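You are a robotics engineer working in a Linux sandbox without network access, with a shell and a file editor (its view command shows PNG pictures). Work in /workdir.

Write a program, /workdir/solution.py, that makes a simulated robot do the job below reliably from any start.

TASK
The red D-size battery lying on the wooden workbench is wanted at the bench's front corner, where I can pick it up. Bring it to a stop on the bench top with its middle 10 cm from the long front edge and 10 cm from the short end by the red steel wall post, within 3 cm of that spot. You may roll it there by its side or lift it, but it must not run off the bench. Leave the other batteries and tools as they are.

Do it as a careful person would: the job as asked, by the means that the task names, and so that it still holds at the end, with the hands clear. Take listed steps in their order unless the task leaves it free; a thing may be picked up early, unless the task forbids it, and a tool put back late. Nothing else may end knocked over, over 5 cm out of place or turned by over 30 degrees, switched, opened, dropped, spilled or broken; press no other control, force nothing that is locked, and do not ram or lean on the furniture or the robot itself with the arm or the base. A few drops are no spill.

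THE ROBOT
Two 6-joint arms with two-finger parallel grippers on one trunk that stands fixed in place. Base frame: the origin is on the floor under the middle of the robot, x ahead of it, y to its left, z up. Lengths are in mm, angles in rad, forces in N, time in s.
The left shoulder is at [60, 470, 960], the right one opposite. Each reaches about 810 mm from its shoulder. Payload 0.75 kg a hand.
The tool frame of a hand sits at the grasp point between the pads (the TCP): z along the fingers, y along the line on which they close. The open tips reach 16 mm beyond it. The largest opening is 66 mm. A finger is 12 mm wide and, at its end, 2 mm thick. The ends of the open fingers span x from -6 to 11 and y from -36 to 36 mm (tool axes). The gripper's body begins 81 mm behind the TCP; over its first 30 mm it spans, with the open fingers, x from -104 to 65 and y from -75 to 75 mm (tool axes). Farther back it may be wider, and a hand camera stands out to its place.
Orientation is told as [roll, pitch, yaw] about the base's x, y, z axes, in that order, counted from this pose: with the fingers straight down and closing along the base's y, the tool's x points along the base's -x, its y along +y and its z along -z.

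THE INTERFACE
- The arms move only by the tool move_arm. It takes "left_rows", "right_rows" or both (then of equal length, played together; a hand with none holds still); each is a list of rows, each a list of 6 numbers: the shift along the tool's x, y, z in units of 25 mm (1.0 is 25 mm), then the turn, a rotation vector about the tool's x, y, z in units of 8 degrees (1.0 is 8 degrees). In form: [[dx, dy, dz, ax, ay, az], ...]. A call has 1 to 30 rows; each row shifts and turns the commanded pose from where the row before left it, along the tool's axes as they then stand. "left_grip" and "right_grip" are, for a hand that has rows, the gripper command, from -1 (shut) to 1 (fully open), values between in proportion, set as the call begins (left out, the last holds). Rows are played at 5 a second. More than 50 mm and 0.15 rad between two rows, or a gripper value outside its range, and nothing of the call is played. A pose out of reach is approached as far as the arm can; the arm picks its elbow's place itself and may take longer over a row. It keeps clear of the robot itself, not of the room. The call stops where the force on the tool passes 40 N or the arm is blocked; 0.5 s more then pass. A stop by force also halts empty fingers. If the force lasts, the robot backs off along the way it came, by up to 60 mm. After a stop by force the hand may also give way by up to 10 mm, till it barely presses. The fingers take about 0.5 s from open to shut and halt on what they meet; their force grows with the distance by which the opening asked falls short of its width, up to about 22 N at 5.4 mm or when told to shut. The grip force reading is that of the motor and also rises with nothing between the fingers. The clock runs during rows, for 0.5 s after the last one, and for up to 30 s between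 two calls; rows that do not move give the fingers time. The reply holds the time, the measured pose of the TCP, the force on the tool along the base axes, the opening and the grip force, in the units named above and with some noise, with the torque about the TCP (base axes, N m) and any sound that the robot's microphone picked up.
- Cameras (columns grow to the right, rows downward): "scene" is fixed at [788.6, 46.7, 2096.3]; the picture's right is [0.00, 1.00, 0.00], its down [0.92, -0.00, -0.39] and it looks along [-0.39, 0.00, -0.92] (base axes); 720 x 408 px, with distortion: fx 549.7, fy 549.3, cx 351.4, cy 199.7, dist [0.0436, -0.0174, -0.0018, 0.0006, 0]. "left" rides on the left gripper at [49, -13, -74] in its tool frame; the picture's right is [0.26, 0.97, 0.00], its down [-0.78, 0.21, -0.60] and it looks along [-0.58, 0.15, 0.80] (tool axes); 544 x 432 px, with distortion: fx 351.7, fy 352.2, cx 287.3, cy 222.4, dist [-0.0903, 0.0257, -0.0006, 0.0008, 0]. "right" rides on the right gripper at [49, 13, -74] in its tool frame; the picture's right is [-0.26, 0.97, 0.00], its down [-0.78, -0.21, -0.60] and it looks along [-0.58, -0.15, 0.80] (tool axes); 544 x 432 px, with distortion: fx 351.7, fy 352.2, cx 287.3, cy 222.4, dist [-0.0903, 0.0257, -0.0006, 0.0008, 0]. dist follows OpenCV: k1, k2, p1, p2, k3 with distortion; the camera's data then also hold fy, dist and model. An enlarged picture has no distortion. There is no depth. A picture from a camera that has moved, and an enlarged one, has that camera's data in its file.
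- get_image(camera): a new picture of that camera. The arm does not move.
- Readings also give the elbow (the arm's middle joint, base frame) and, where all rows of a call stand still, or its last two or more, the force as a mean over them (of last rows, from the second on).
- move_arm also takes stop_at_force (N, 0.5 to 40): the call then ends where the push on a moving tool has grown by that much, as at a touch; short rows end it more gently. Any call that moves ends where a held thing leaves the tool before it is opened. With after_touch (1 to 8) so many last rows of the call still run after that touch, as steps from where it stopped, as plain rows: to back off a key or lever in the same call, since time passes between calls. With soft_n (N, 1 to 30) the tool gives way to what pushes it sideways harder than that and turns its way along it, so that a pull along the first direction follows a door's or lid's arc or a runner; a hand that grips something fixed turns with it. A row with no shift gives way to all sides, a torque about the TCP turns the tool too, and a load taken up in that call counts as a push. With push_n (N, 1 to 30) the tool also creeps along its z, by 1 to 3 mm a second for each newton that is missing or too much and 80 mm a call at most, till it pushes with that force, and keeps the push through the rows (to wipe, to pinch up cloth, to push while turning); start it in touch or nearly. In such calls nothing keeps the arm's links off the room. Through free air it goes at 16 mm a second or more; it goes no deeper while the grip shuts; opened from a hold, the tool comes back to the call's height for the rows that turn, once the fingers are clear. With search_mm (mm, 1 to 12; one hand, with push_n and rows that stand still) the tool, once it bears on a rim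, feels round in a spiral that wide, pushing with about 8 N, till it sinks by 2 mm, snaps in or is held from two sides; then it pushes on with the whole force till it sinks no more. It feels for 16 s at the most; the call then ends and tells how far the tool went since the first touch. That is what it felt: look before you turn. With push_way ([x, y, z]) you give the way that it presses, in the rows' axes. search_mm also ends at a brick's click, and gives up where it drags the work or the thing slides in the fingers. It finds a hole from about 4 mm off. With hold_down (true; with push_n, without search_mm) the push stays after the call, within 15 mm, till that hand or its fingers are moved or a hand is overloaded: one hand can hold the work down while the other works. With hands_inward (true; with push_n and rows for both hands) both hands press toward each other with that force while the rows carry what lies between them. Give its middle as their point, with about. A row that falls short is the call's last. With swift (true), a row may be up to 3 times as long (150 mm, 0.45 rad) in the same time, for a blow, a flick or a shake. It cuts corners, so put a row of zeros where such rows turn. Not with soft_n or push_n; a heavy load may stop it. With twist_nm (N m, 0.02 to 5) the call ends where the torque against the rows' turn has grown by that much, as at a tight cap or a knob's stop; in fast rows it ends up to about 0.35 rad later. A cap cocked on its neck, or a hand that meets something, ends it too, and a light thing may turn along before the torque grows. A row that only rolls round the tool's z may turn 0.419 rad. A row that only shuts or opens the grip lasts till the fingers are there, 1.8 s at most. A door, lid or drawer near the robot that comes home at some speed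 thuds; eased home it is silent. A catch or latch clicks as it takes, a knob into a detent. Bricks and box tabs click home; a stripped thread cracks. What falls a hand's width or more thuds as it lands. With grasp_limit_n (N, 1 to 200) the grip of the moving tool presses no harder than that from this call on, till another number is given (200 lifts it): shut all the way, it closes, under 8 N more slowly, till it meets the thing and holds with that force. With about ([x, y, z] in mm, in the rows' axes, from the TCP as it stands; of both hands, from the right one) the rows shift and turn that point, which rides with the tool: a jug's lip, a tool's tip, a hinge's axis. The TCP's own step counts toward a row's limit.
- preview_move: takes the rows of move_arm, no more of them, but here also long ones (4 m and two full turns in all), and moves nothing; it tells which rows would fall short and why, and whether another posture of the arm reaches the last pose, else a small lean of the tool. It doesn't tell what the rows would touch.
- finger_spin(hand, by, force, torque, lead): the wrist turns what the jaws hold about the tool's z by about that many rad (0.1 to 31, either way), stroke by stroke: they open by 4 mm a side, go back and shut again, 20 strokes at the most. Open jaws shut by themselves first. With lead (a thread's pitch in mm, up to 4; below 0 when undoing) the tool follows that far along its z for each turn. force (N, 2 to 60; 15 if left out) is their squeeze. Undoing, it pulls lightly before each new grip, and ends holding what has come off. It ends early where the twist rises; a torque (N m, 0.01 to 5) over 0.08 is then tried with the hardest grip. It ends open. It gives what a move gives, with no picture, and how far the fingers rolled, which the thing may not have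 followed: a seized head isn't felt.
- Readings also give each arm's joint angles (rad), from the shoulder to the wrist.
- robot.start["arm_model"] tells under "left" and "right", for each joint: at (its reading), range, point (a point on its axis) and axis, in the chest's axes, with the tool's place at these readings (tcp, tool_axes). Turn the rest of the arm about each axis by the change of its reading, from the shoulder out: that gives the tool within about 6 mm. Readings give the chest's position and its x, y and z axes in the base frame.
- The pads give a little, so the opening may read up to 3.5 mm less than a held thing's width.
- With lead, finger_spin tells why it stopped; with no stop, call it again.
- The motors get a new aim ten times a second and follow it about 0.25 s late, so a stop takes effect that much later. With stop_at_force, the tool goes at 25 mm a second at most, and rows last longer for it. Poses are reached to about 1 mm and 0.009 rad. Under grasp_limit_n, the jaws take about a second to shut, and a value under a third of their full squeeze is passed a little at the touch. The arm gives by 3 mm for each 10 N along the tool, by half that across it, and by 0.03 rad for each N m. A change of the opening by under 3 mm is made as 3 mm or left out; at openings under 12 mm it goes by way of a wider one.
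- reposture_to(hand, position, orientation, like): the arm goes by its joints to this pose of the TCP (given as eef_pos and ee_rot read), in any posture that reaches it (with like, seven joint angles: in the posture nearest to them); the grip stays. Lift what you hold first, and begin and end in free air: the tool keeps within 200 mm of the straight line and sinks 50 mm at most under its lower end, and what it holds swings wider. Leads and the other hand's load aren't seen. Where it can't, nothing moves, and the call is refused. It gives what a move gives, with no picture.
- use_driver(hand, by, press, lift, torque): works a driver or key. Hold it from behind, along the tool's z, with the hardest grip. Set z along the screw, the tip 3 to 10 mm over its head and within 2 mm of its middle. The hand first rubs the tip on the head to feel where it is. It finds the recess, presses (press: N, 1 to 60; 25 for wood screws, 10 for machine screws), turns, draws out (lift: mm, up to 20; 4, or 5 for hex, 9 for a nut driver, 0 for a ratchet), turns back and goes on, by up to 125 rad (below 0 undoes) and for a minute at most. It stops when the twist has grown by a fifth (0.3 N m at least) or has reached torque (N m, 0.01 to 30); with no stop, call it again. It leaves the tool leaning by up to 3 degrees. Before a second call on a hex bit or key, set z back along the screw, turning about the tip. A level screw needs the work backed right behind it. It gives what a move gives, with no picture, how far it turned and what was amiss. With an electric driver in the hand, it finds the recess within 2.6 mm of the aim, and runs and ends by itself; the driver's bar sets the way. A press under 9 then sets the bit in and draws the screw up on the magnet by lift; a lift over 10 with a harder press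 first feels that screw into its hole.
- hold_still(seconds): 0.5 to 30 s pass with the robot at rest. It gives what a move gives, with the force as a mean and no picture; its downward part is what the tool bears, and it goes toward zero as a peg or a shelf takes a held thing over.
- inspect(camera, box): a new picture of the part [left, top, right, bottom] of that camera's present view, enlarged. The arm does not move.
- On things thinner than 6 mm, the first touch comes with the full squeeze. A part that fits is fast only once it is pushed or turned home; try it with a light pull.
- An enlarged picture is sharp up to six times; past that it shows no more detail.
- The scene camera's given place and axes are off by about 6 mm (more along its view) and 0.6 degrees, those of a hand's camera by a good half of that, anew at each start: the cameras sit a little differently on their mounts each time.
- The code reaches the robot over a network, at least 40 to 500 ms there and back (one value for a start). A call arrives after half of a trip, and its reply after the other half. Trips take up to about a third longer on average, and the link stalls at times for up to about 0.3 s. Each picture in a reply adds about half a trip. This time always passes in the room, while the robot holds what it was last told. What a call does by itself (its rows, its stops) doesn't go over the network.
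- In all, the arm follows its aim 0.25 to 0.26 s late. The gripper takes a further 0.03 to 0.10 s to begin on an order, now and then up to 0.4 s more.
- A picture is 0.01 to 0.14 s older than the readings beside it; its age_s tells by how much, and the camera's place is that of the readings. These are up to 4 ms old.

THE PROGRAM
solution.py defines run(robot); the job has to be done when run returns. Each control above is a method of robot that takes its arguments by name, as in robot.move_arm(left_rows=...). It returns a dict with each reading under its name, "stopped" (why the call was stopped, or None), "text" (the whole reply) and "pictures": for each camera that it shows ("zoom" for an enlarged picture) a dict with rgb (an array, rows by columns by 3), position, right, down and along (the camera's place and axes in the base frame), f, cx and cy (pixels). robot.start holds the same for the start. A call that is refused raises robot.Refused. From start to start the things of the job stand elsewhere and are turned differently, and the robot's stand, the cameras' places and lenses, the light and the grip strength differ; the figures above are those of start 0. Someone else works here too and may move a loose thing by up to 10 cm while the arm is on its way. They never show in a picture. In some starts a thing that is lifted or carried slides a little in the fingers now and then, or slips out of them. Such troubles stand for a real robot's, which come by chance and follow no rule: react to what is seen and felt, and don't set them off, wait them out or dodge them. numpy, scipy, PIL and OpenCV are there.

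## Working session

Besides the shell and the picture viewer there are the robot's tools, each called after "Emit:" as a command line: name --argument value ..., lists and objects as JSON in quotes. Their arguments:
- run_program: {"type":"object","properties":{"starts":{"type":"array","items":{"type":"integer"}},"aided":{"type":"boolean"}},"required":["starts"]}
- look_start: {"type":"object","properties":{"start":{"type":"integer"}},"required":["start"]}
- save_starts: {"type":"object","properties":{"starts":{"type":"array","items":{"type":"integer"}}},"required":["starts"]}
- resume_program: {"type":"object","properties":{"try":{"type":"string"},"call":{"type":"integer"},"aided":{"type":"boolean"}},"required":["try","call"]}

Start 0 reads:
t: 0.0
left_eef_pos: [313.5, 165.3, 1114.9]
left_ee_rot: [0.007, 0.005, -0.001]
left_force: [0.0, 0.6, -0.4]
left_moment: [-0.03, -0.02, -0.01]
left_finger_gap: 66.0
left_gripper_force: 0.0
left_joint angles: [0.878, 0.157, 0.0, 1.187, 0.0, 1.806, 0.874]
left_elbow: [128.0, 389.1, 1246.9]
right_eef_pos: [276.8, -86.2, 1112.8]
right_ee_rot: [-0.014, 0.005, 0.0]
right_force: [1.5, 0.9, 0.4]
right_moment: [-0.02, -0.01, -0.01]
right_finger_gap: 66.0
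right_gripper_force: 0.0
right_joint angles: [1.058, 0.346, 0.0, 0.92, -0.002, 1.89, 1.056]
right_elbow: [137.2, -332.9, 1222.1]
chest position: [-0.0, 0.0, 960.1]
chest axes: [[1.0, 0.0, 0.0], [0.0, 1.0, 0.0], [0.0, 0.0, 1.0]]
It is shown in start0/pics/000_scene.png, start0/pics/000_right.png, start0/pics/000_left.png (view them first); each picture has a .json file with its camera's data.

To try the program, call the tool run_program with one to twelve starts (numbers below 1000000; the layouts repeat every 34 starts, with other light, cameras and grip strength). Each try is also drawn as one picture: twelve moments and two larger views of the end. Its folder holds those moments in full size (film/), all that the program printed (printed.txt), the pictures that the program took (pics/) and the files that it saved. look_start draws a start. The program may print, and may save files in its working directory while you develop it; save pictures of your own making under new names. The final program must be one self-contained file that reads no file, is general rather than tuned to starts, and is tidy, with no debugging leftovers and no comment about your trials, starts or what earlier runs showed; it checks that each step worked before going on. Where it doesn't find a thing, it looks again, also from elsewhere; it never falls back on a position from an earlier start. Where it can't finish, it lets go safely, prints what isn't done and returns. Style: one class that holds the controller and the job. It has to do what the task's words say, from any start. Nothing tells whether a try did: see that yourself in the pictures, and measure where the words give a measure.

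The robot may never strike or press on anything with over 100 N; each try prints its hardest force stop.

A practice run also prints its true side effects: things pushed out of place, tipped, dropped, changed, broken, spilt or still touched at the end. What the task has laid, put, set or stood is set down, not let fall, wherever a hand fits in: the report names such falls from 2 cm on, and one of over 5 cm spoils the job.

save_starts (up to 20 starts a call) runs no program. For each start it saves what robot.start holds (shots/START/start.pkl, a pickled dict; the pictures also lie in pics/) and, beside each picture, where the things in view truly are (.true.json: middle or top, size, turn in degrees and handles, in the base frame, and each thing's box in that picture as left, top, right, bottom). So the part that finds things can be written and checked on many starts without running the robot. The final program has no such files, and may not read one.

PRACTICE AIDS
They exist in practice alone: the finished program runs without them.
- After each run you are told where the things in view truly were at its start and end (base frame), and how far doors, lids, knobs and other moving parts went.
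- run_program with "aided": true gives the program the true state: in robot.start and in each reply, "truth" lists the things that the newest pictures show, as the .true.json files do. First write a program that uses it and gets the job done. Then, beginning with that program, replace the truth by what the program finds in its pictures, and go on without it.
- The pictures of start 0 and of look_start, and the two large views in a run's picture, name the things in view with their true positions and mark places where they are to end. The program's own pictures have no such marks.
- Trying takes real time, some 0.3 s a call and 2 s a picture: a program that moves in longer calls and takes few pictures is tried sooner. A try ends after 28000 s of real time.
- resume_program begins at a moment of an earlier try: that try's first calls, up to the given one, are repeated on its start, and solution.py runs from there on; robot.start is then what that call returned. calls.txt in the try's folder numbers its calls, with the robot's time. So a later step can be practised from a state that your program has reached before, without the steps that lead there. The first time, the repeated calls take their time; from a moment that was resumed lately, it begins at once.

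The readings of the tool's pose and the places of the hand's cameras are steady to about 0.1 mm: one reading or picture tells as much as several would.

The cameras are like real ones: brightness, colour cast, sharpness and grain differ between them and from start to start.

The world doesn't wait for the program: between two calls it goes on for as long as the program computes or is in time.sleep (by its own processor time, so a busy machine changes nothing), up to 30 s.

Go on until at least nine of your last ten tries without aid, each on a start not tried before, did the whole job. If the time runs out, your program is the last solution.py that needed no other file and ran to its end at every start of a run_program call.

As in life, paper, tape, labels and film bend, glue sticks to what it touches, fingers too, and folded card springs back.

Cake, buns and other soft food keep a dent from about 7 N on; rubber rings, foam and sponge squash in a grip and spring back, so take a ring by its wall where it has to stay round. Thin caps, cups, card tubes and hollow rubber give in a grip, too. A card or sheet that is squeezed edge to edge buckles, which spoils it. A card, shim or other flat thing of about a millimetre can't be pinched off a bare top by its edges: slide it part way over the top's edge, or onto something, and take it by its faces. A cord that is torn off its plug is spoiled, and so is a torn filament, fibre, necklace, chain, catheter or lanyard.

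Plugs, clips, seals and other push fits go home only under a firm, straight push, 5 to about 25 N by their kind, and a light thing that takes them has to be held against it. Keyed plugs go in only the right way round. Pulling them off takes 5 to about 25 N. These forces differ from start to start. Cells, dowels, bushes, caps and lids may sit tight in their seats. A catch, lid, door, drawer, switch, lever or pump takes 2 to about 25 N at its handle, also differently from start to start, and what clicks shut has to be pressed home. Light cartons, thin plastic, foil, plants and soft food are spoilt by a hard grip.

```bash
cd /workdir; ls -laR . | head -50; cat start0/pics/*.json
```

```text
.:
total 16
drwxr-xr-x  4 agent agent 4096 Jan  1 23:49 .
drwxr-xr-x 22 root  root  4096 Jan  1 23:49 ..
drwxr-xr-x  2 agent agent 4096 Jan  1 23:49 pics
drwxr-xr-x  3 agent agent 4096 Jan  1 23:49 start0

./pics:
total 8
drwxr-xr-x 2 agent agent 4096 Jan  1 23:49 .
drwxr-xr-x 4 agent agent 4096 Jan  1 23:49 ..

./start0:
total 12
drwxr-xr-x 3 agent agent 4096 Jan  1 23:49 .
drwxr-xr-x 4 agent agent 4096 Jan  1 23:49 ..
drwxr-xr-x 2 agent agent 4096 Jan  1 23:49 pics

./start0/pics:
total 932
drwxr-xr-x 2 agent agent   4096 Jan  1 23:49 .
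drwxr-xr-x 3 agent agent   4096 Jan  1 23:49 ..
-rw-r--r-- 1 agent agent    275 Jan  1  1970 000_left.json
-rw-r--r-- 1 agent agent 284614 Jan  1  1970 000_left.png
-rw-r--r-- 1 agent agent    274 Jan  1  1970 000_right.json
-rw-r--r-- 1 agent agent 289391 Jan  1  1970 000_right.png
-rw-r--r-- 1 agent agent    269 Jan  1  1970 000_scene.json
-rw-r--r-- 1 agent agent 353071 Jan  1  1970 000_scene.png
{"position": [263.7, 152.0, 1188.2], "right": [-0.2533, 0.9674, 0.0086], "down": [0.7786, 0.1986, 0.5953], "along": [0.5742, 0.1575, -0.8034], "f": 351.7, "cx": 287.3, "cy": 222.4, "fy": 352.2, "dist": [-0.0903, 0.0257, -0.0006, 0.0008, 0], "model": "radial", "age_s": 0.099}{"position": [227.9, -72.6, 1186.9], "right": [0.2567, 0.9663, -0.014], "down": [0.7782, -0.1982, 0.5959], "along": [0.573, -0.1638, -0.803], "f": 351.7, "cx": 287.3, "cy": 222.4, "fy": 352.2, "dist": [-0.0903, 0.0257, -0.0006, 0.0008, 0], "model": "radial", "age_s": 0.101}{"position": [788.6, 46.7, 2096.3], "right": [0.002, 1.0, 0.0], "down": [0.9219, -0.0019, -0.3875], "along": [-0.3875, 0.0008, -0.9219], "f": 549.7, "cx": 351.4, "cy": 199.7, "fy": 549.3, "dist": [0.0436, -0.0174, -0.0018, 0.0006, 0], "model": "radial", "age_s": 0.099}
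```

View /workdir/start0/pics/000_scene.png

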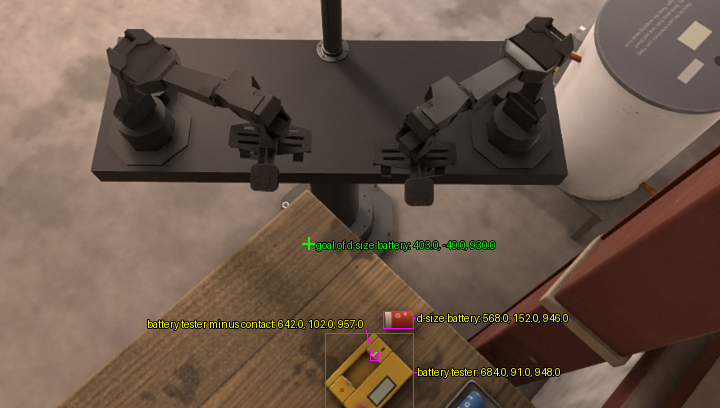

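View /workdir/start0/pics/000_right.png

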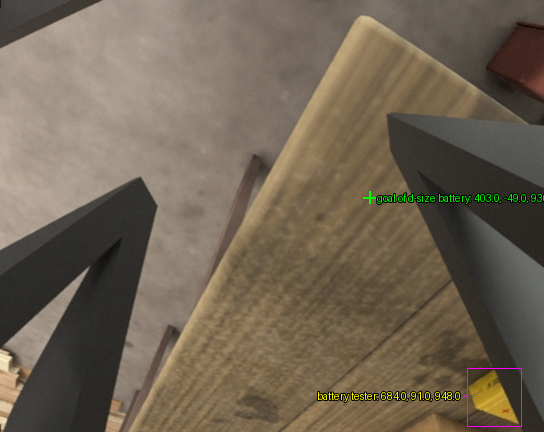

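View /workdir/start0/pics/000_left.png

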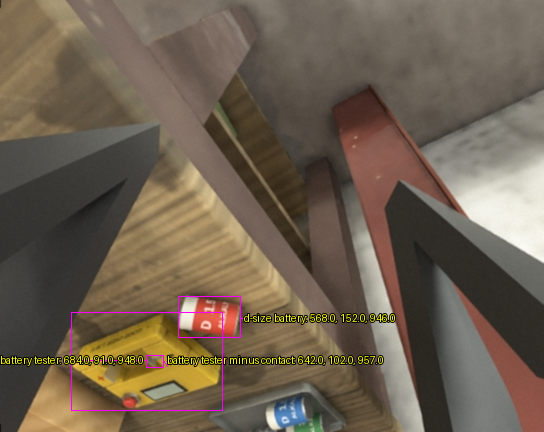

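Emit:
save_starts --starts '[0,1,2,3,4,5,6,7,8,9,10,11,12,13,14,15,16,17,18,19]'

```text
shots/0: start.pkl, pics/000_scene.true.json, pics/000_right.true.json, pics/000_left.true.json
shots/1: start.pkl, pics/000_scene.true.json, pics/000_right.true.json, pics/000_left.true.json
shots/2: start.pkl, pics/000_scene.true.json, pics/000_right.true.json, pics/000_left.true.json
shots/3: start.pkl, pics/000_scene.true.json, pics/000_right.true.json, pics/000_left.true.json
shots/4: start.pkl, pics/000_scene.true.json, pics/000_right.true.json, pics/000_left.true.json
shots/5: start.pkl, pics/000_scene.true.json, pics/000_right.true.json, pics/000_left.true.json
shots/6: start.pkl, pics/000_scene.true.json, pics/000_right.true.json, pics/000_left.true.json
shots/7: start.pkl, pics/000_scene.true.json, pics/000_right.true.json, pics/000_left.true.json
shots/8: start.pkl, pics/000_scene.true.json, pics/000_right.true.json, pics/000_left.true.json
shots/9: start.pkl, pics/000_scene.true.json, pics/000_right.true.json, pics/000_left.true.json
shots/10: start.pkl, pics/000_scene.true.json, pics/000_right.true.json, pics/000_left.true.json
shots/11: start.pkl, pics/000_scene.true.json, pics/000_right.true.json, pics/000_left.true.json
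shots/12: start.pkl, pics/000_scene.true.json, pics/000_right.true.json, pics/000_left.true.json
shots/13: start.pkl, pics/000_scene.true.json, pics/000_right.true.json, pics/000_left.true.json
shots/14: start.pkl, pics/000_scene.true.json, pics/000_right.true.json, pics/000_left.true.json
shots/15: start.pkl, pics/000_scene.true.json, pics/000_right.true.json, pics/000_left.true.json
shots/16: start.pkl, pics/000_scene.true.json, pics/000_right.true.json, pics/000_left.true.json
shots/17: start.pkl, pics/000_scene.true.json, pics/000_right.true.json, pics/000_left.true.json
shots/18: start.pkl, pics/000_scene.true.json, pics/000_right.true.json, pics/000_left.true.json
shots/19: start.pkl, pics/000_scene.true.json, pics/000_right.true.json, pics/000_left.true.json
```

Emit:
look_start --start 1

```text
t: 0.0
left_eef_pos: [260.9, 648.6, 1107.0]
left_ee_rot: [-0.021, 0.021, 0.0]
left_force: [0.4, 0.1, 0.0]
left_moment: [0.02, 0.02, -0.02]
left_finger_gap: 65.9
left_gripper_force: 0.0
left_joint angles: [-0.728, -0.269, 0.0, 1.702, 0.002, 1.74, -0.728]
left_elbow: [43.1, 454.9, 1265.2]
right_eef_pos: [264.0, -119.8, 1113.2]
right_ee_rot: [-0.01, 0.005, 0.0]
right_force: [0.4, -0.3, 0.0]
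right_moment: [-0.04, 0.03, -0.02]
right_finger_gap: 65.9
right_gripper_force: 0.0
right_joint angles: [1.044, 0.194, 0.0, 1.141, 0.0, 1.819, 1.042]
right_elbow: [118.0, -369.8, 1243.1]
chest position: [-0.0, 0.2, 960.0]
chest axes: [[1.0, 0.0, 0.0], [0.0, 1.0, 0.0], [0.0, 0.0, 1.0]]
pictures: runs/002_start1/pics/000_scene.png, runs/002_start1/pics/000_right.png, runs/002_start1/pics/000_left.png
```

```bash
cd /workdir; ls -R shots/0; cat shots/0/pics/*.true.json; python3 -c "
import pickle,pprint
s=pickle.load(open('shots/0/start.pkl','rb'))
for k,v in s.items():
    if k=='pictures':
        for c,p in v.items(): print(c,{a:(b if a!='rgb' else b.shape) for a,b in p.items()})
    else: print(k, ':', v)
"; python3 -c "import cv2,scipy,numpy,sys;print(cv2.__version__,scipy.__version__,numpy.__version__,sys.version)"; nproc
```

```text
shots/0:
pics
start.pkl

shots/0/pics:
000_left.json
000_left.png
000_left.true.json
000_right.json
000_right.png
000_right.true.json
000_scene.json
000_scene.png
000_scene.true.json
{"time_s": 0.0, "things": [{"name": "d-size battery", "centre": [568.0, 152.0, 946.0], "size": [61.0, 33.0, 33.0], "yaw": -88.0, "tilt": 0, "foot_top_z": [930.0, 963.0], "box": [178, 296, 240, 337]}, {"name": "battery tester minus contact", "centre": [642.0, 102.0, 957.0], "moves": "slides", "axis": [0.71, -0.71, 0.0], "now": -0.0, "shut_open": [0.0, 8.0], "box": [146, 355, 163, 367]}, {"name": "battery tester", "centre": [684.0, 91.0, 948.0], "size": [140.0, 110.0, 37.0], "yaw": -45.0, "tilt": 0, "foot_top_z": [930.0, 967.0], "box": [71, 312, 222, 410]}]}{"time_s": 0.0, "things": [{"name": "d-size battery", "centre": [568.0, 152.0, 946.0], "size": [61.0, 33.0, 33.0], "yaw": -88.0, "tilt": 0, "foot_top_z": [930.0, 963.0]}, {"name": "battery tester minus contact",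 "centre": [642.0, 102.0, 957.0], "moves": "slides", "axis": [0.71, -0.71, 0.0], "now": -0.0, "shut_open": [0.0, 8.0]}, {"name": "battery tester", "centre": [684.0, 91.0, 948.0], "size": [140.0, 110.0, 37.0], "yaw": -45.0, "tilt": 0, "foot_top_z": [930.0, 967.0], "box": [467, 368, 521, 426]}]}{"time_s": 0.0, "things": [{"name": "d-size battery", "centre": [568.0, 152.0, 946.0], "size": [61.0, 33.0, 33.0], "yaw": -88.0, "tilt": 0, "foot_top_z": [930.0, 963.0], "box": [383, 311, 413, 328]}, {"name": "battery tester minus contact", "centre": [642.0, 102.0, 957.0], "moves": "slides", "axis": [0.71, -0.71, 0.0], "now": -0.0, "shut_open": [0.0, 8.0], "box": [370, 351, 378, 360]}, {"name": "battery tester", "centre": [684.0, 91.0, 948.0], "size": [140.0, 110.0, 37.0], "yaw": -45.0, "tilt": 0, "foot_top_z": [930.0, 967.0], "box": [325, 333, 413, 409]}]}stopped : None
text : t: 0.0
left_eef_pos: [313.5, 165.3, 1114.9]
left_ee_rot: [0.007, 0.005, -0.001]
left_force: [0.0, 0.6, -0.4]
left_moment: [-0.03, -0.02, -0.01]
left_finger_gap: 66.0
left_gripper_force: 0.0
left_joint angles: [0.878, 0.157, 0.0, 1.187, 0.0, 1.806, 0.874]
left_elbow: [128.0, 389.1, 1246.9]
right_eef_pos: [276.8, -86.2, 1112.8]
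right_ee_rot: [-0.014, 0.005, 0.0]
right_force: [1.5, 0.9, 0.4]
right_moment: [-0.02, -0.01, -0.01]
right_finger_gap: 66.0
right_gripper_force: 0.0
right_joint angles: [1.058, 0.346, 0.0, 0.92, -0.002, 1.89, 1.056]
right_elbow: [137.2, -332.9, 1222.1]
chest position: [-0.0, 0.0, 960.1]
chest axes: [[1.0, 0.0, 0.0], [0.0, 1.0, 0.0], [0.0, 0.0, 1.0]]
t : 0.0
left_eef_pos : [313.5, 165.3, 1114.9]
left_ee_rot : [0.007, 0.005, -0.001]
left_force : [0.0, 0.6, -0.4]
left_moment : [-0.03, -0.02, -0.01]
left_finger_gap : 66.0
left_gripper_force : 0.0
left_joint angles : [0.878, 0.157, 0.0, 1.187, 0.0, 1.806, 0.874]
left_elbow : [128.0, 389.1, 1246.9]
right_eef_pos : [276.8, -86.2, 1112.8]
right_ee_rot : [-0.014, 0.005, 0.0]
right_force : [1.5, 0.9, 0.4]
right_moment : [-0.02, -0.01, -0.01]
right_finger_gap : 66.0
right_gripper_force : 0.0
right_joint angles : [1.058, 0.346, 0.0, 0.92, -0.002, 1.89, 1.056]
right_elbow : [137.2, -332.9, 1222.1]
chest position : [-0.0, 0.0, 960.1]
chest axes : [[1.0, 0.0, 0.0], [0.0, 1.0, 0.0], [0.0, 0.0, 1.0]]
scene {'position': array([ 788.6,   46.7, 2096.3]), 'right': array([0.002, 1.   , 0.   ]), 'down': array([ 0.9219, -0.0019, -0.3875]), 'along': array([-3.875e-01,  8.000e-04, -9.219e-01]), 'f': 549.7, 'cx': 351.4, 'cy': 199.7, 'fy': 549.3, 'dist': array([ 0.0436, -0.0174, -0.0018,  0.0006,  0.    ]), 'model': 'radial', 'age_s': 0.099, 'rgb': (408, 720, 3)}
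right {'position': array([ 227.9,  -72.6, 1186.9]), 'right': array([ 0.2567,  0.9663, -0.014 ]), 'down': array([ 0.7782, -0.1982,  0.5959]), 'along': array([ 0.573 , -0.1638, -0.803 ]), 'f': 351.7, 'cx': 287.3, 'cy': 222.4, 'fy': 352.2, 'dist': array([-0.0903,  0.0257, -0.0006,  0.0008,  0.    ]), 'model': 'radial', 'age_s': 0.101, 'rgb': (432, 544, 3)}
left {'position': array([ 263.7,  152. , 1188.2]), 'right': array([-0.2533,  0.9674,  0.0086]), 'down': array([0.7786, 0.1986, 0.5953]), 'along': array([ 0.5742,  0.1575, -0.8034]), 'f': 351.7, 'cx': 287.3, 'cy': 222.4, 'fy': 352.2, 'dist': array([-0.0903,  0.0257, -0.0006,  0.0008,  0.    ]), 'model': 'radial', 'age_s': 0.099, 'rgb': (432, 544, 3)}
arm_model : {'left': {'at': [0.87755, 0.15691, 0.0, 1.18665, -0.00087, 1.80711, 0.87476], 'range': [[-3.05433, 3.05433], [-1.81514, 1.22173], [0.0, 0.0], [0.03491, 3.10669], [-3.05433, 3.05433], [-1.8326, 2.19911], [-3.05433, 3.05433]], 'point': [[60.0, 470.0, -48.1], [60.0, 470.0, 0.0], [60.0, 470.0, 0.0], [127.6, 388.7, 287.0], [252.1, 238.8, 332.0], [314.4, 163.9, 354.6], [313.8, 164.7, 249.8]], 'axis': [[0.0, 0.0, -1.0], [0.7691, 0.6391, 0.0], [0.0, 0.0, 0.0], [0.7691, 0.6391, 0.0], [-0.6227, 0.7494, -0.2252], [0.769, 0.6392, 0.0008], [0.0052, -0.0075, 1.0]], 'slides': [False, False, False, False, False, False, False], 'tcp': [313.4, 165.4, 154.8], 'tool_axes': [[-1.0, 0.0017, 0.0044], [0.0017, 1.0, 0.0075], [-0.0044, 0.0075, -1.0]]}, 'right': {'at': [1.05749, 0.34523, 0.0, 0.91996, -0.00175, 1.89106, 1.05592], 'range': [[-3.05433, 3.05433], [-1.81514, 1.22173], [0.0, 0.0], [0.03491, 3.10669], [-3.05433, 3.05433], [-1.8326, 2.19911], [-3.05433, 3.05433]], 'point': [[60.0, -470.0, -48.0], [60.0, -470.0, 0.0], [60.0, -470.0, 0.0], [137.4, -332.7, 262.1], [231.0, -166.6, 322.3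], [277.9, -83.5, 352.4], [277.3, -84.9, 247.7]], 'axis': [[0.0, 0.0, 1.0], [-0.8711, 0.4911, 0.0], [0.0, 0.0, 0.0], [-0.8711, 0.4911, 0.0], [0.4683, 0.8307, 0.3009], [-0.8709, 0.4915, -0.0016], [-0.0058, -0.0135, -0.9999]], 'slides': [False, False, False, False, False, False, False], 'tcp': [276.8, -86.2, 152.7], 'tool_axes': [[-1.0, -0.0002, 0.005], [-0.0003, 0.9999, -0.0135], [-0.005, -0.0135, -0.9999]]}}
4.12.0 1.16.1 2.3.5 3.13.15 (main, Aug  5 2026, 12:25:43) [GCC 15.3.0]
2
```

Emit:
save_starts --starts '[20,21,22,23,24,25,26,27,28,29,30,31,32,33]'

```text
shots/20: start.pkl, pics/000_scene.true.json, pics/000_right.true.json, pics/000_left.true.json
shots/21: start.pkl, pics/000_scene.true.json, pics/000_right.true.json, pics/000_left.true.json
shots/22: start.pkl, pics/000_scene.true.json, pics/000_right.true.json, pics/000_left.true.json
shots/23: start.pkl, pics/000_scene.true.json, pics/000_right.true.json, pics/000_left.true.json
shots/24: start.pkl, pics/000_scene.true.json, pics/000_right.true.json, pics/000_left.true.json
shots/25: start.pkl, pics/000_scene.true.json, pics/000_right.true.json, pics/000_left.true.json
shots/26: start.pkl, pics/000_scene.true.json, pics/000_right.true.json, pics/000_left.true.json
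shots/27: start.pkl, pics/000_scene.true.json, pics/000_right.true.json, pics/000_left.true.json
shots/28: start.pkl, pics/000_scene.true.json, pics/000_right.true.json, pics/000_left.true.json
shots/29: start.pkl, pics/000_scene.true.json, pics/000_right.true.json, pics/000_left.true.json
shots/30: start.pkl, pics/000_scene.true.json, pics/000_right.true.json, pics/000_left.true.json
shots/31: start.pkl, pics/000_scene.true.json, pics/000_right.true.json, pics/000_left.true.json
shots/32: start.pkl, pics/000_scene.true.json, pics/000_right.true.json, pics/000_left.true.json
shots/33: start.pkl, pics/000_scene.true.json, pics/000_right.true.json, pics/000_left.true.json
```

```bash
cd /workdir; mkdir -p dev; cat > dev/sheet.py <<'E'
import pickle,cv2,numpy as np,json,sys
def load(i): return pickle.load(open(f'/workdir/shots/{i}/start.pkl','rb'))
if __name__=='__main__':
  for k in range(0,34,9):
    ims=[]
    for i in range(k,k+9):
        if i<34:
            im=load(i)['pictures']['scene']['rgb'][:,:,::-1].copy()
            cv2.putText(im,str(i),(5,25),0,0.9,(0,255,255),2)
        else: im=np.zeros_like(ims[0])
        ims.append(cv2.resize(im,(640,363)))
    cv2.imwrite(f'/workdir/dev/sheet{k}.png',np.vstack([np.hstack(ims[j:j+3]) for j in (0,3,6)]))
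  for i in range(34):
    s=load(i)
    t=json.load(open(f'/workdir/shots/{i}/pics/000_scene.true.json'))
    print(i,s['left_eef_pos'],s['right_eef_pos'],s['pictures']['scene']['position'],s['pictures']['scene']['rgb'].shape,[(x['name'][:12],x['centre'],x.get('yaw')) for x in t['things'] if 'contact' not in x['name']])
E
python3 dev/sheet.py
```

```text
0 [313.5, 165.3, 1114.9] [276.8, -86.2, 1112.8] [ 788.6   46.7 2096.3] (408, 720, 3) [('d-size batte', [568.0, 152.0, 946.0], -88.0), ('battery test', [684.0, 91.0, 948.0], -45.0)]
1 [260.9, 648.6, 1107.0] [264.0, -119.8, 1113.2] [-140.9  411.9 2252.6] (408, 720, 3) [('d-size batte', [493.0, 69.0, 946.0], 73.0), ('battery test', [572.0, -22.0, 948.0], -45.0), ('battery test', [630.0, -37.0, 967.0], None)]
2 [327.1, 402.1, 1086.1] [299.8, -469.9, 1157.5] [ 120.5  -37.2 1954.9] (408, 720, 3) [('d-size batte', [409.0, 265.0, 946.0], 63.0), ('battery test', [470.0, 375.0, 948.0], 0.0), ('d-size batte', [370.0, 551.0, 950.0], 0.0), ('battery test', [522.0, 405.0, 967.0], None), ('d-size batte', [370.0, 606.0, 950.0], 0.0), ('battery tray', [408.0, 583.0, 937.0], -90.0), ('d-size batte', [445.0, 606.0, 950.0], 0.0), ('left nail', [660.0, 520.0, 1001.0], None), ('flat battery', [410.0, 740.0, 955.0], -90.0), ('nailing bloc', [730.0, 520.0, 962.0], 0.0)]
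3 [249.8, 654.0, 1113.2] [265.4, -117.8, 1113.9] [ 369.2  175.5 1975.6] (408, 720, 3) [('d-size batte', [501.0, 105.0, 946.0], 91.0), ('battery test', [588.0, -6.0, 948.0], -45.0), ('battery test', [646.0, -21.0, 967.0], None)]
4 [352.9, 385.1, 1086.0] [300.3, -469.9, 1157.6] [ -37.1   27.1 2261.7] (408, 720, 3) [('d-size batte', [413.0, 272.0, 946.0], -23.0), ('d-size batte', [420.0, 544.0, 950.0], 0.0), ('battery test', [520.0, 368.0, 948.0], 0.0), ('battery test', [572.0, 398.0, 967.0], None), ('d-size batte', [420.0, 599.0, 950.0], 0.0), ('battery tray', [458.0, 576.0, 937.0], -90.0), ('d-size batte', [495.0, 599.0, 950.0], 0.0), ('flat battery', [460.0, 733.0, 955.0], -90.0), ('left nail', [710.0, 520.0, 1001.0], None)]
5 [278.6, 80.4, 1113.4] [302.8, -184.3, 1114.0] [ 217.3   32.2 1751.5] (408, 720, 3) [('d-size batte', [478.0, -56.0, 946.0], -130.0), ('battery test', [643.0, -22.0, 948.0], -45.0), ('battery test', [701.0, -37.0, 967.0], None)]
6 [269.6, 108.3, 1113.2] [263.5, -123.0, 1146.1] [ 484.6  -93.  1728.6] (408, 720, 3) [('d-size batte', [427.0, 24.0, 946.0], 154.0), ('battery test', [584.0, -10.0, 948.0], -45.0), ('d-size batte', [638.0, 185.0, 950.0], -45.0), ('battery test', [642.0, -25.0, 967.0], None), ('d-size batte', [677.0, 224.0, 950.0], -45.0)]
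7 [274.7, 95.1, 1084.1] [259.0, -131.0, 1115.2] [ 444.5   77.8 1716.3] (408, 720, 3) [('d-size batte', [470.0, -21.0, 946.0], 91.0), ('battery test', [597.0, 3.0, 948.0], -45.0), ('d-size batte', [651.0, 197.0, 950.0], -45.0), ('battery test', [655.0, -13.0, 967.0], None)]
8 [282.0, 71.4, 1113.5] [291.2, -202.2, 1114.2] [ 586.8   -9.1 1715.2] (408, 720, 3) [('d-size batte', [491.0, -42.0, 946.0], 79.0), ('battery test', [642.0, -23.0, 948.0], -45.0)]
9 [255.3, 331.2, 1194.8] [300.2, -469.6, 1157.9] [  47.2  -75.5 1955.5] (408, 720, 3) [('d-size batte', [345.0, 308.0, 946.0], -144.0), ('battery test', [471.0, 470.0, 948.0], 0.0), ('battery test', [523.0, 500.0, 967.0], None), ('d-size batte', [371.0, 646.0, 950.0], 0.0)]
10 [267.9, 639.7, 1104.2] [267.4, -110.9, 1112.8] [ 377.6  213.4 1962. ] (408, 720, 3) [('d-size batte', [438.0, 34.0, 946.0], -56.0), ('battery test', [562.0, -32.0, 948.0], -45.0), ('battery test', [620.0, -47.0, 967.0], None)]
11 [271.4, 104.7, 1112.6] [263.3, -121.7, 1138.5] [ 485.3  -93.7 1769.5] (408, 720, 3) [('d-size batte', [542.0, -9.0, 946.0], -55.0), ('battery test', [665.0, 0.0, 948.0], -45.0)]
12 [281.8, 374.3, 1196.3] [300.5, -469.9, 1158.0] [ 101.8   25.  1965.4] (408, 720, 3) [('d-size batte', [349.0, 333.0, 946.0], -39.0), ('battery test', [470.0, 378.0, 948.0], 0.0), ('d-size batte', [370.0, 554.0, 950.0], 0.0), ('battery test', [522.0, 408.0, 967.0], None), ('d-size batte', [370.0, 609.0, 950.0], 0.0), ('battery tray', [408.0, 586.0, 937.0], -90.0), ('d-size batte', [445.0, 609.0, 950.0], 0.0), ('left nail', [660.0, 520.0, 1001.0], None)]
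13 [283.9, 62.6, 1113.7] [331.7, -255.5, 1115.2] [ 514.3 -218.  1740.9] (408, 720, 3) [('d-size batte', [534.0, -81.0, 946.0], 3.0), ('battery test', [682.0, -17.0, 948.0], -45.0)]
14 [285.4, 55.3, 1112.6] [307.9, -175.3, 1139.1] [ 469.3  -66.5 1738.3] (408, 720, 3) [('d-size batte', [460.0, -51.0, 946.0], -49.0), ('battery test', [636.0, -29.0, 948.0], -45.0), ('battery test', [694.0, -45.0, 967.0], None)]
15 [396.8, 469.6, 1133.4] [281.5, -216.0, 1136.7] [ 190.4  162.2 1900.9] (408, 720, 3) [('d-size batte', [489.0, -75.0, 946.0], -70.0)]
16 [286.8, 45.4, 1112.2] [303.0, -183.9, 1113.7] [ 573.3 -192.1 1702.3] (408, 720, 3) [('d-size batte', [480.0, -67.0, 946.0], -32.0), ('battery test', [636.0, -29.0, 948.0], -45.0), ('battery test', [694.0, -45.0, 967.0], None), ('d-size batte', [690.0, 166.0, 950.0], -45.0)]
17 [278.8, 81.8, 1112.9] [296.7, -193.7, 1157.2] [ 553.7  -92.7 1712.2] (408, 720, 3) [('d-size batte', [468.0, -28.0, 946.0], -158.0)]
18 [278.8, 82.6, 1113.3] [264.5, -120.0, 1113.8] [ 514.8    4.2 1726.1] (408, 720, 3) [('d-size batte', [464.0, 4.0, 946.0], -92.0)]
19 [278.0, 83.9, 1112.8] [288.2, -205.7, 1113.7] [ 574.9  -11.1 1703.7] (408, 720, 3) [('d-size batte', [457.0, -45.0, 946.0], 44.0), ('battery test', [629.0, 35.0, 948.0], -45.0), ('battery test', [687.0, 20.0, 967.0], None)]
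20 [270.4, 103.9, 1113.8] [302.7, -184.6, 1114.3] [  63.5  -44.5 1742.7] (408, 720, 3) [('d-size batte', [525.0, -8.0, 946.0], 45.0), ('battery test', [653.0, 11.0, 948.0], -45.0)]
21 [268.0, 640.3, 1107.3] [265.4, -117.9, 1113.5] [  14.3  179.  1952.5] (408, 720, 3) [('d-size batte', [548.0, 60.0, 946.0], 58.0), ('battery test', [641.0, -24.0, 948.0], -45.0)]
22 [281.4, 71.5, 1113.4] [261.2, -126.3, 1113.9] [ 412.  -193.6 1755.4] (408, 720, 3) [('d-size batte', [495.0, 10.0, 946.0], -38.0), ('battery test', [646.0, 19.0, 948.0], -45.0)]
23 [372.2, 411.4, 1114.0] [299.7, -470.0, 1157.5] [ 566.1  -29.5 1950.3] (408, 720, 3) [('d-size batte', [328.0, 331.0, 946.0], 10.0), ('battery test', [442.0, 470.0, 948.0], 0.0), ('battery test', [494.0, 500.0, 967.0], None), ('d-size batte', [342.0, 646.0, 950.0], 0.0), ('battery tray', [380.0, 678.0, 937.0], -90.0), ('left nail', [660.0, 520.0, 1001.0], None), ('d-size batte', [417.0, 701.0, 950.0], 0.0), ('middle nail', [730.0, 520.0, 1001.0], None), ('nailing bloc', [730.0, 520.0, 962.0], 0.0)]
24 [265.9, 117.3, 1114.0] [265.2, -117.5, 1113.1] [ 513.9  199.1 2081.3] (408, 720, 3) [('d-size batte', [454.0, 26.0, 946.0], -113.0), ('battery test', [595.0, 70.0, 948.0], -45.0), ('battery test', [653.0, 55.0, 967.0], None), ('d-size batte', [649.0, 265.0, 950.0], -45.0)]
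25 [271.5, 102.7, 1135.3] [307.5, -176.1, 1113.8] [ 157.6  -36.  1763.3] (408, 720, 3) [('d-size batte', [553.0, 19.0, 946.0], 128.0)]
26 [265.1, 644.7, 1105.8] [258.0, -133.4, 1114.2] [ 548.3  113.7 1945.7] (408, 720, 3) [('d-size batte', [535.0, 82.0, 946.0], 9.0)]
27 [279.2, 80.6, 1084.0] [304.6, -181.4, 1122.8] [ 443.2   85.1 1703.5] (408, 720, 3) [('d-size batte', [420.0, 23.0, 946.0], 75.0), ('battery test', [642.0, 48.0, 948.0], -45.0), ('battery test', [700.0, 33.0, 967.0], None)]
28 [359.9, 674.4, 1113.1] [290.0, -203.4, 1114.3] [ 446.8   71.6 1983.5] (408, 720, 3) [('d-size batte', [481.0, -11.0, 946.0], 24.0), ('battery test', [614.0, -50.0, 948.0], -45.0), ('battery test', [672.0, -66.0, 967.0], None)]
29 [273.7, 95.8, 1113.6] [310.7, -170.9, 1113.8] [ 396.4  -18.4 1778.3] (408, 720, 3) [('d-size batte', [512.0, 8.0, 946.0], 176.0), ('battery test', [658.0, 6.0, 948.0], -45.0)]
30 [284.1, 59.4, 1113.3] [294.4, -198.4, 1115.1] [ 333.5 -129.5 1775.8] (408, 720, 3) [('d-size batte', [506.0, -58.0, 946.0], 153.0), ('battery test', [669.0, -4.0, 948.0], -45.0)]
31 [276.6, 314.2, 1189.2] [300.2, -470.1, 1156.8] [  99.  -129.8 1913.9] (408, 720, 3) [('d-size batte', [370.0, 271.0, 946.0], 24.0), ('battery test', [470.0, 369.0, 948.0], 0.0), ('battery test', [522.0, 399.0, 967.0], None), ('d-size batte', [370.0, 545.0, 950.0], 0.0), ('d-size batte', [370.0, 600.0, 950.0], 0.0), ('battery tray', [408.0, 577.0, 937.0], -90.0), ('d-size batte', [445.0, 600.0, 950.0], 0.0)]
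32 [232.1, 348.6, 1208.2] [300.5, -470.1, 1157.6] [ -44.3 -118.2 1917.1] (408, 720, 3) [('d-size batte', [320.0, 278.0, 946.0], 92.0), ('battery test', [424.0, 470.0, 948.0], 0.0), ('battery test', [476.0, 500.0, 967.0], None), ('d-size batte', [324.0, 646.0, 950.0], 0.0), ('d-size batte', [324.0, 701.0, 950.0], 0.0)]
33 [252.8, 651.8, 1111.4] [266.5, -115.3, 1114.0] [ 300.9  125.6 1978.6] (408, 720, 3) [('d-size batte', [508.0, 91.0, 946.0], -94.0), ('battery test', [592.0, -2.0, 948.0], -45.0), ('battery test', [650.0, -18.0, 967.0], None)]
```

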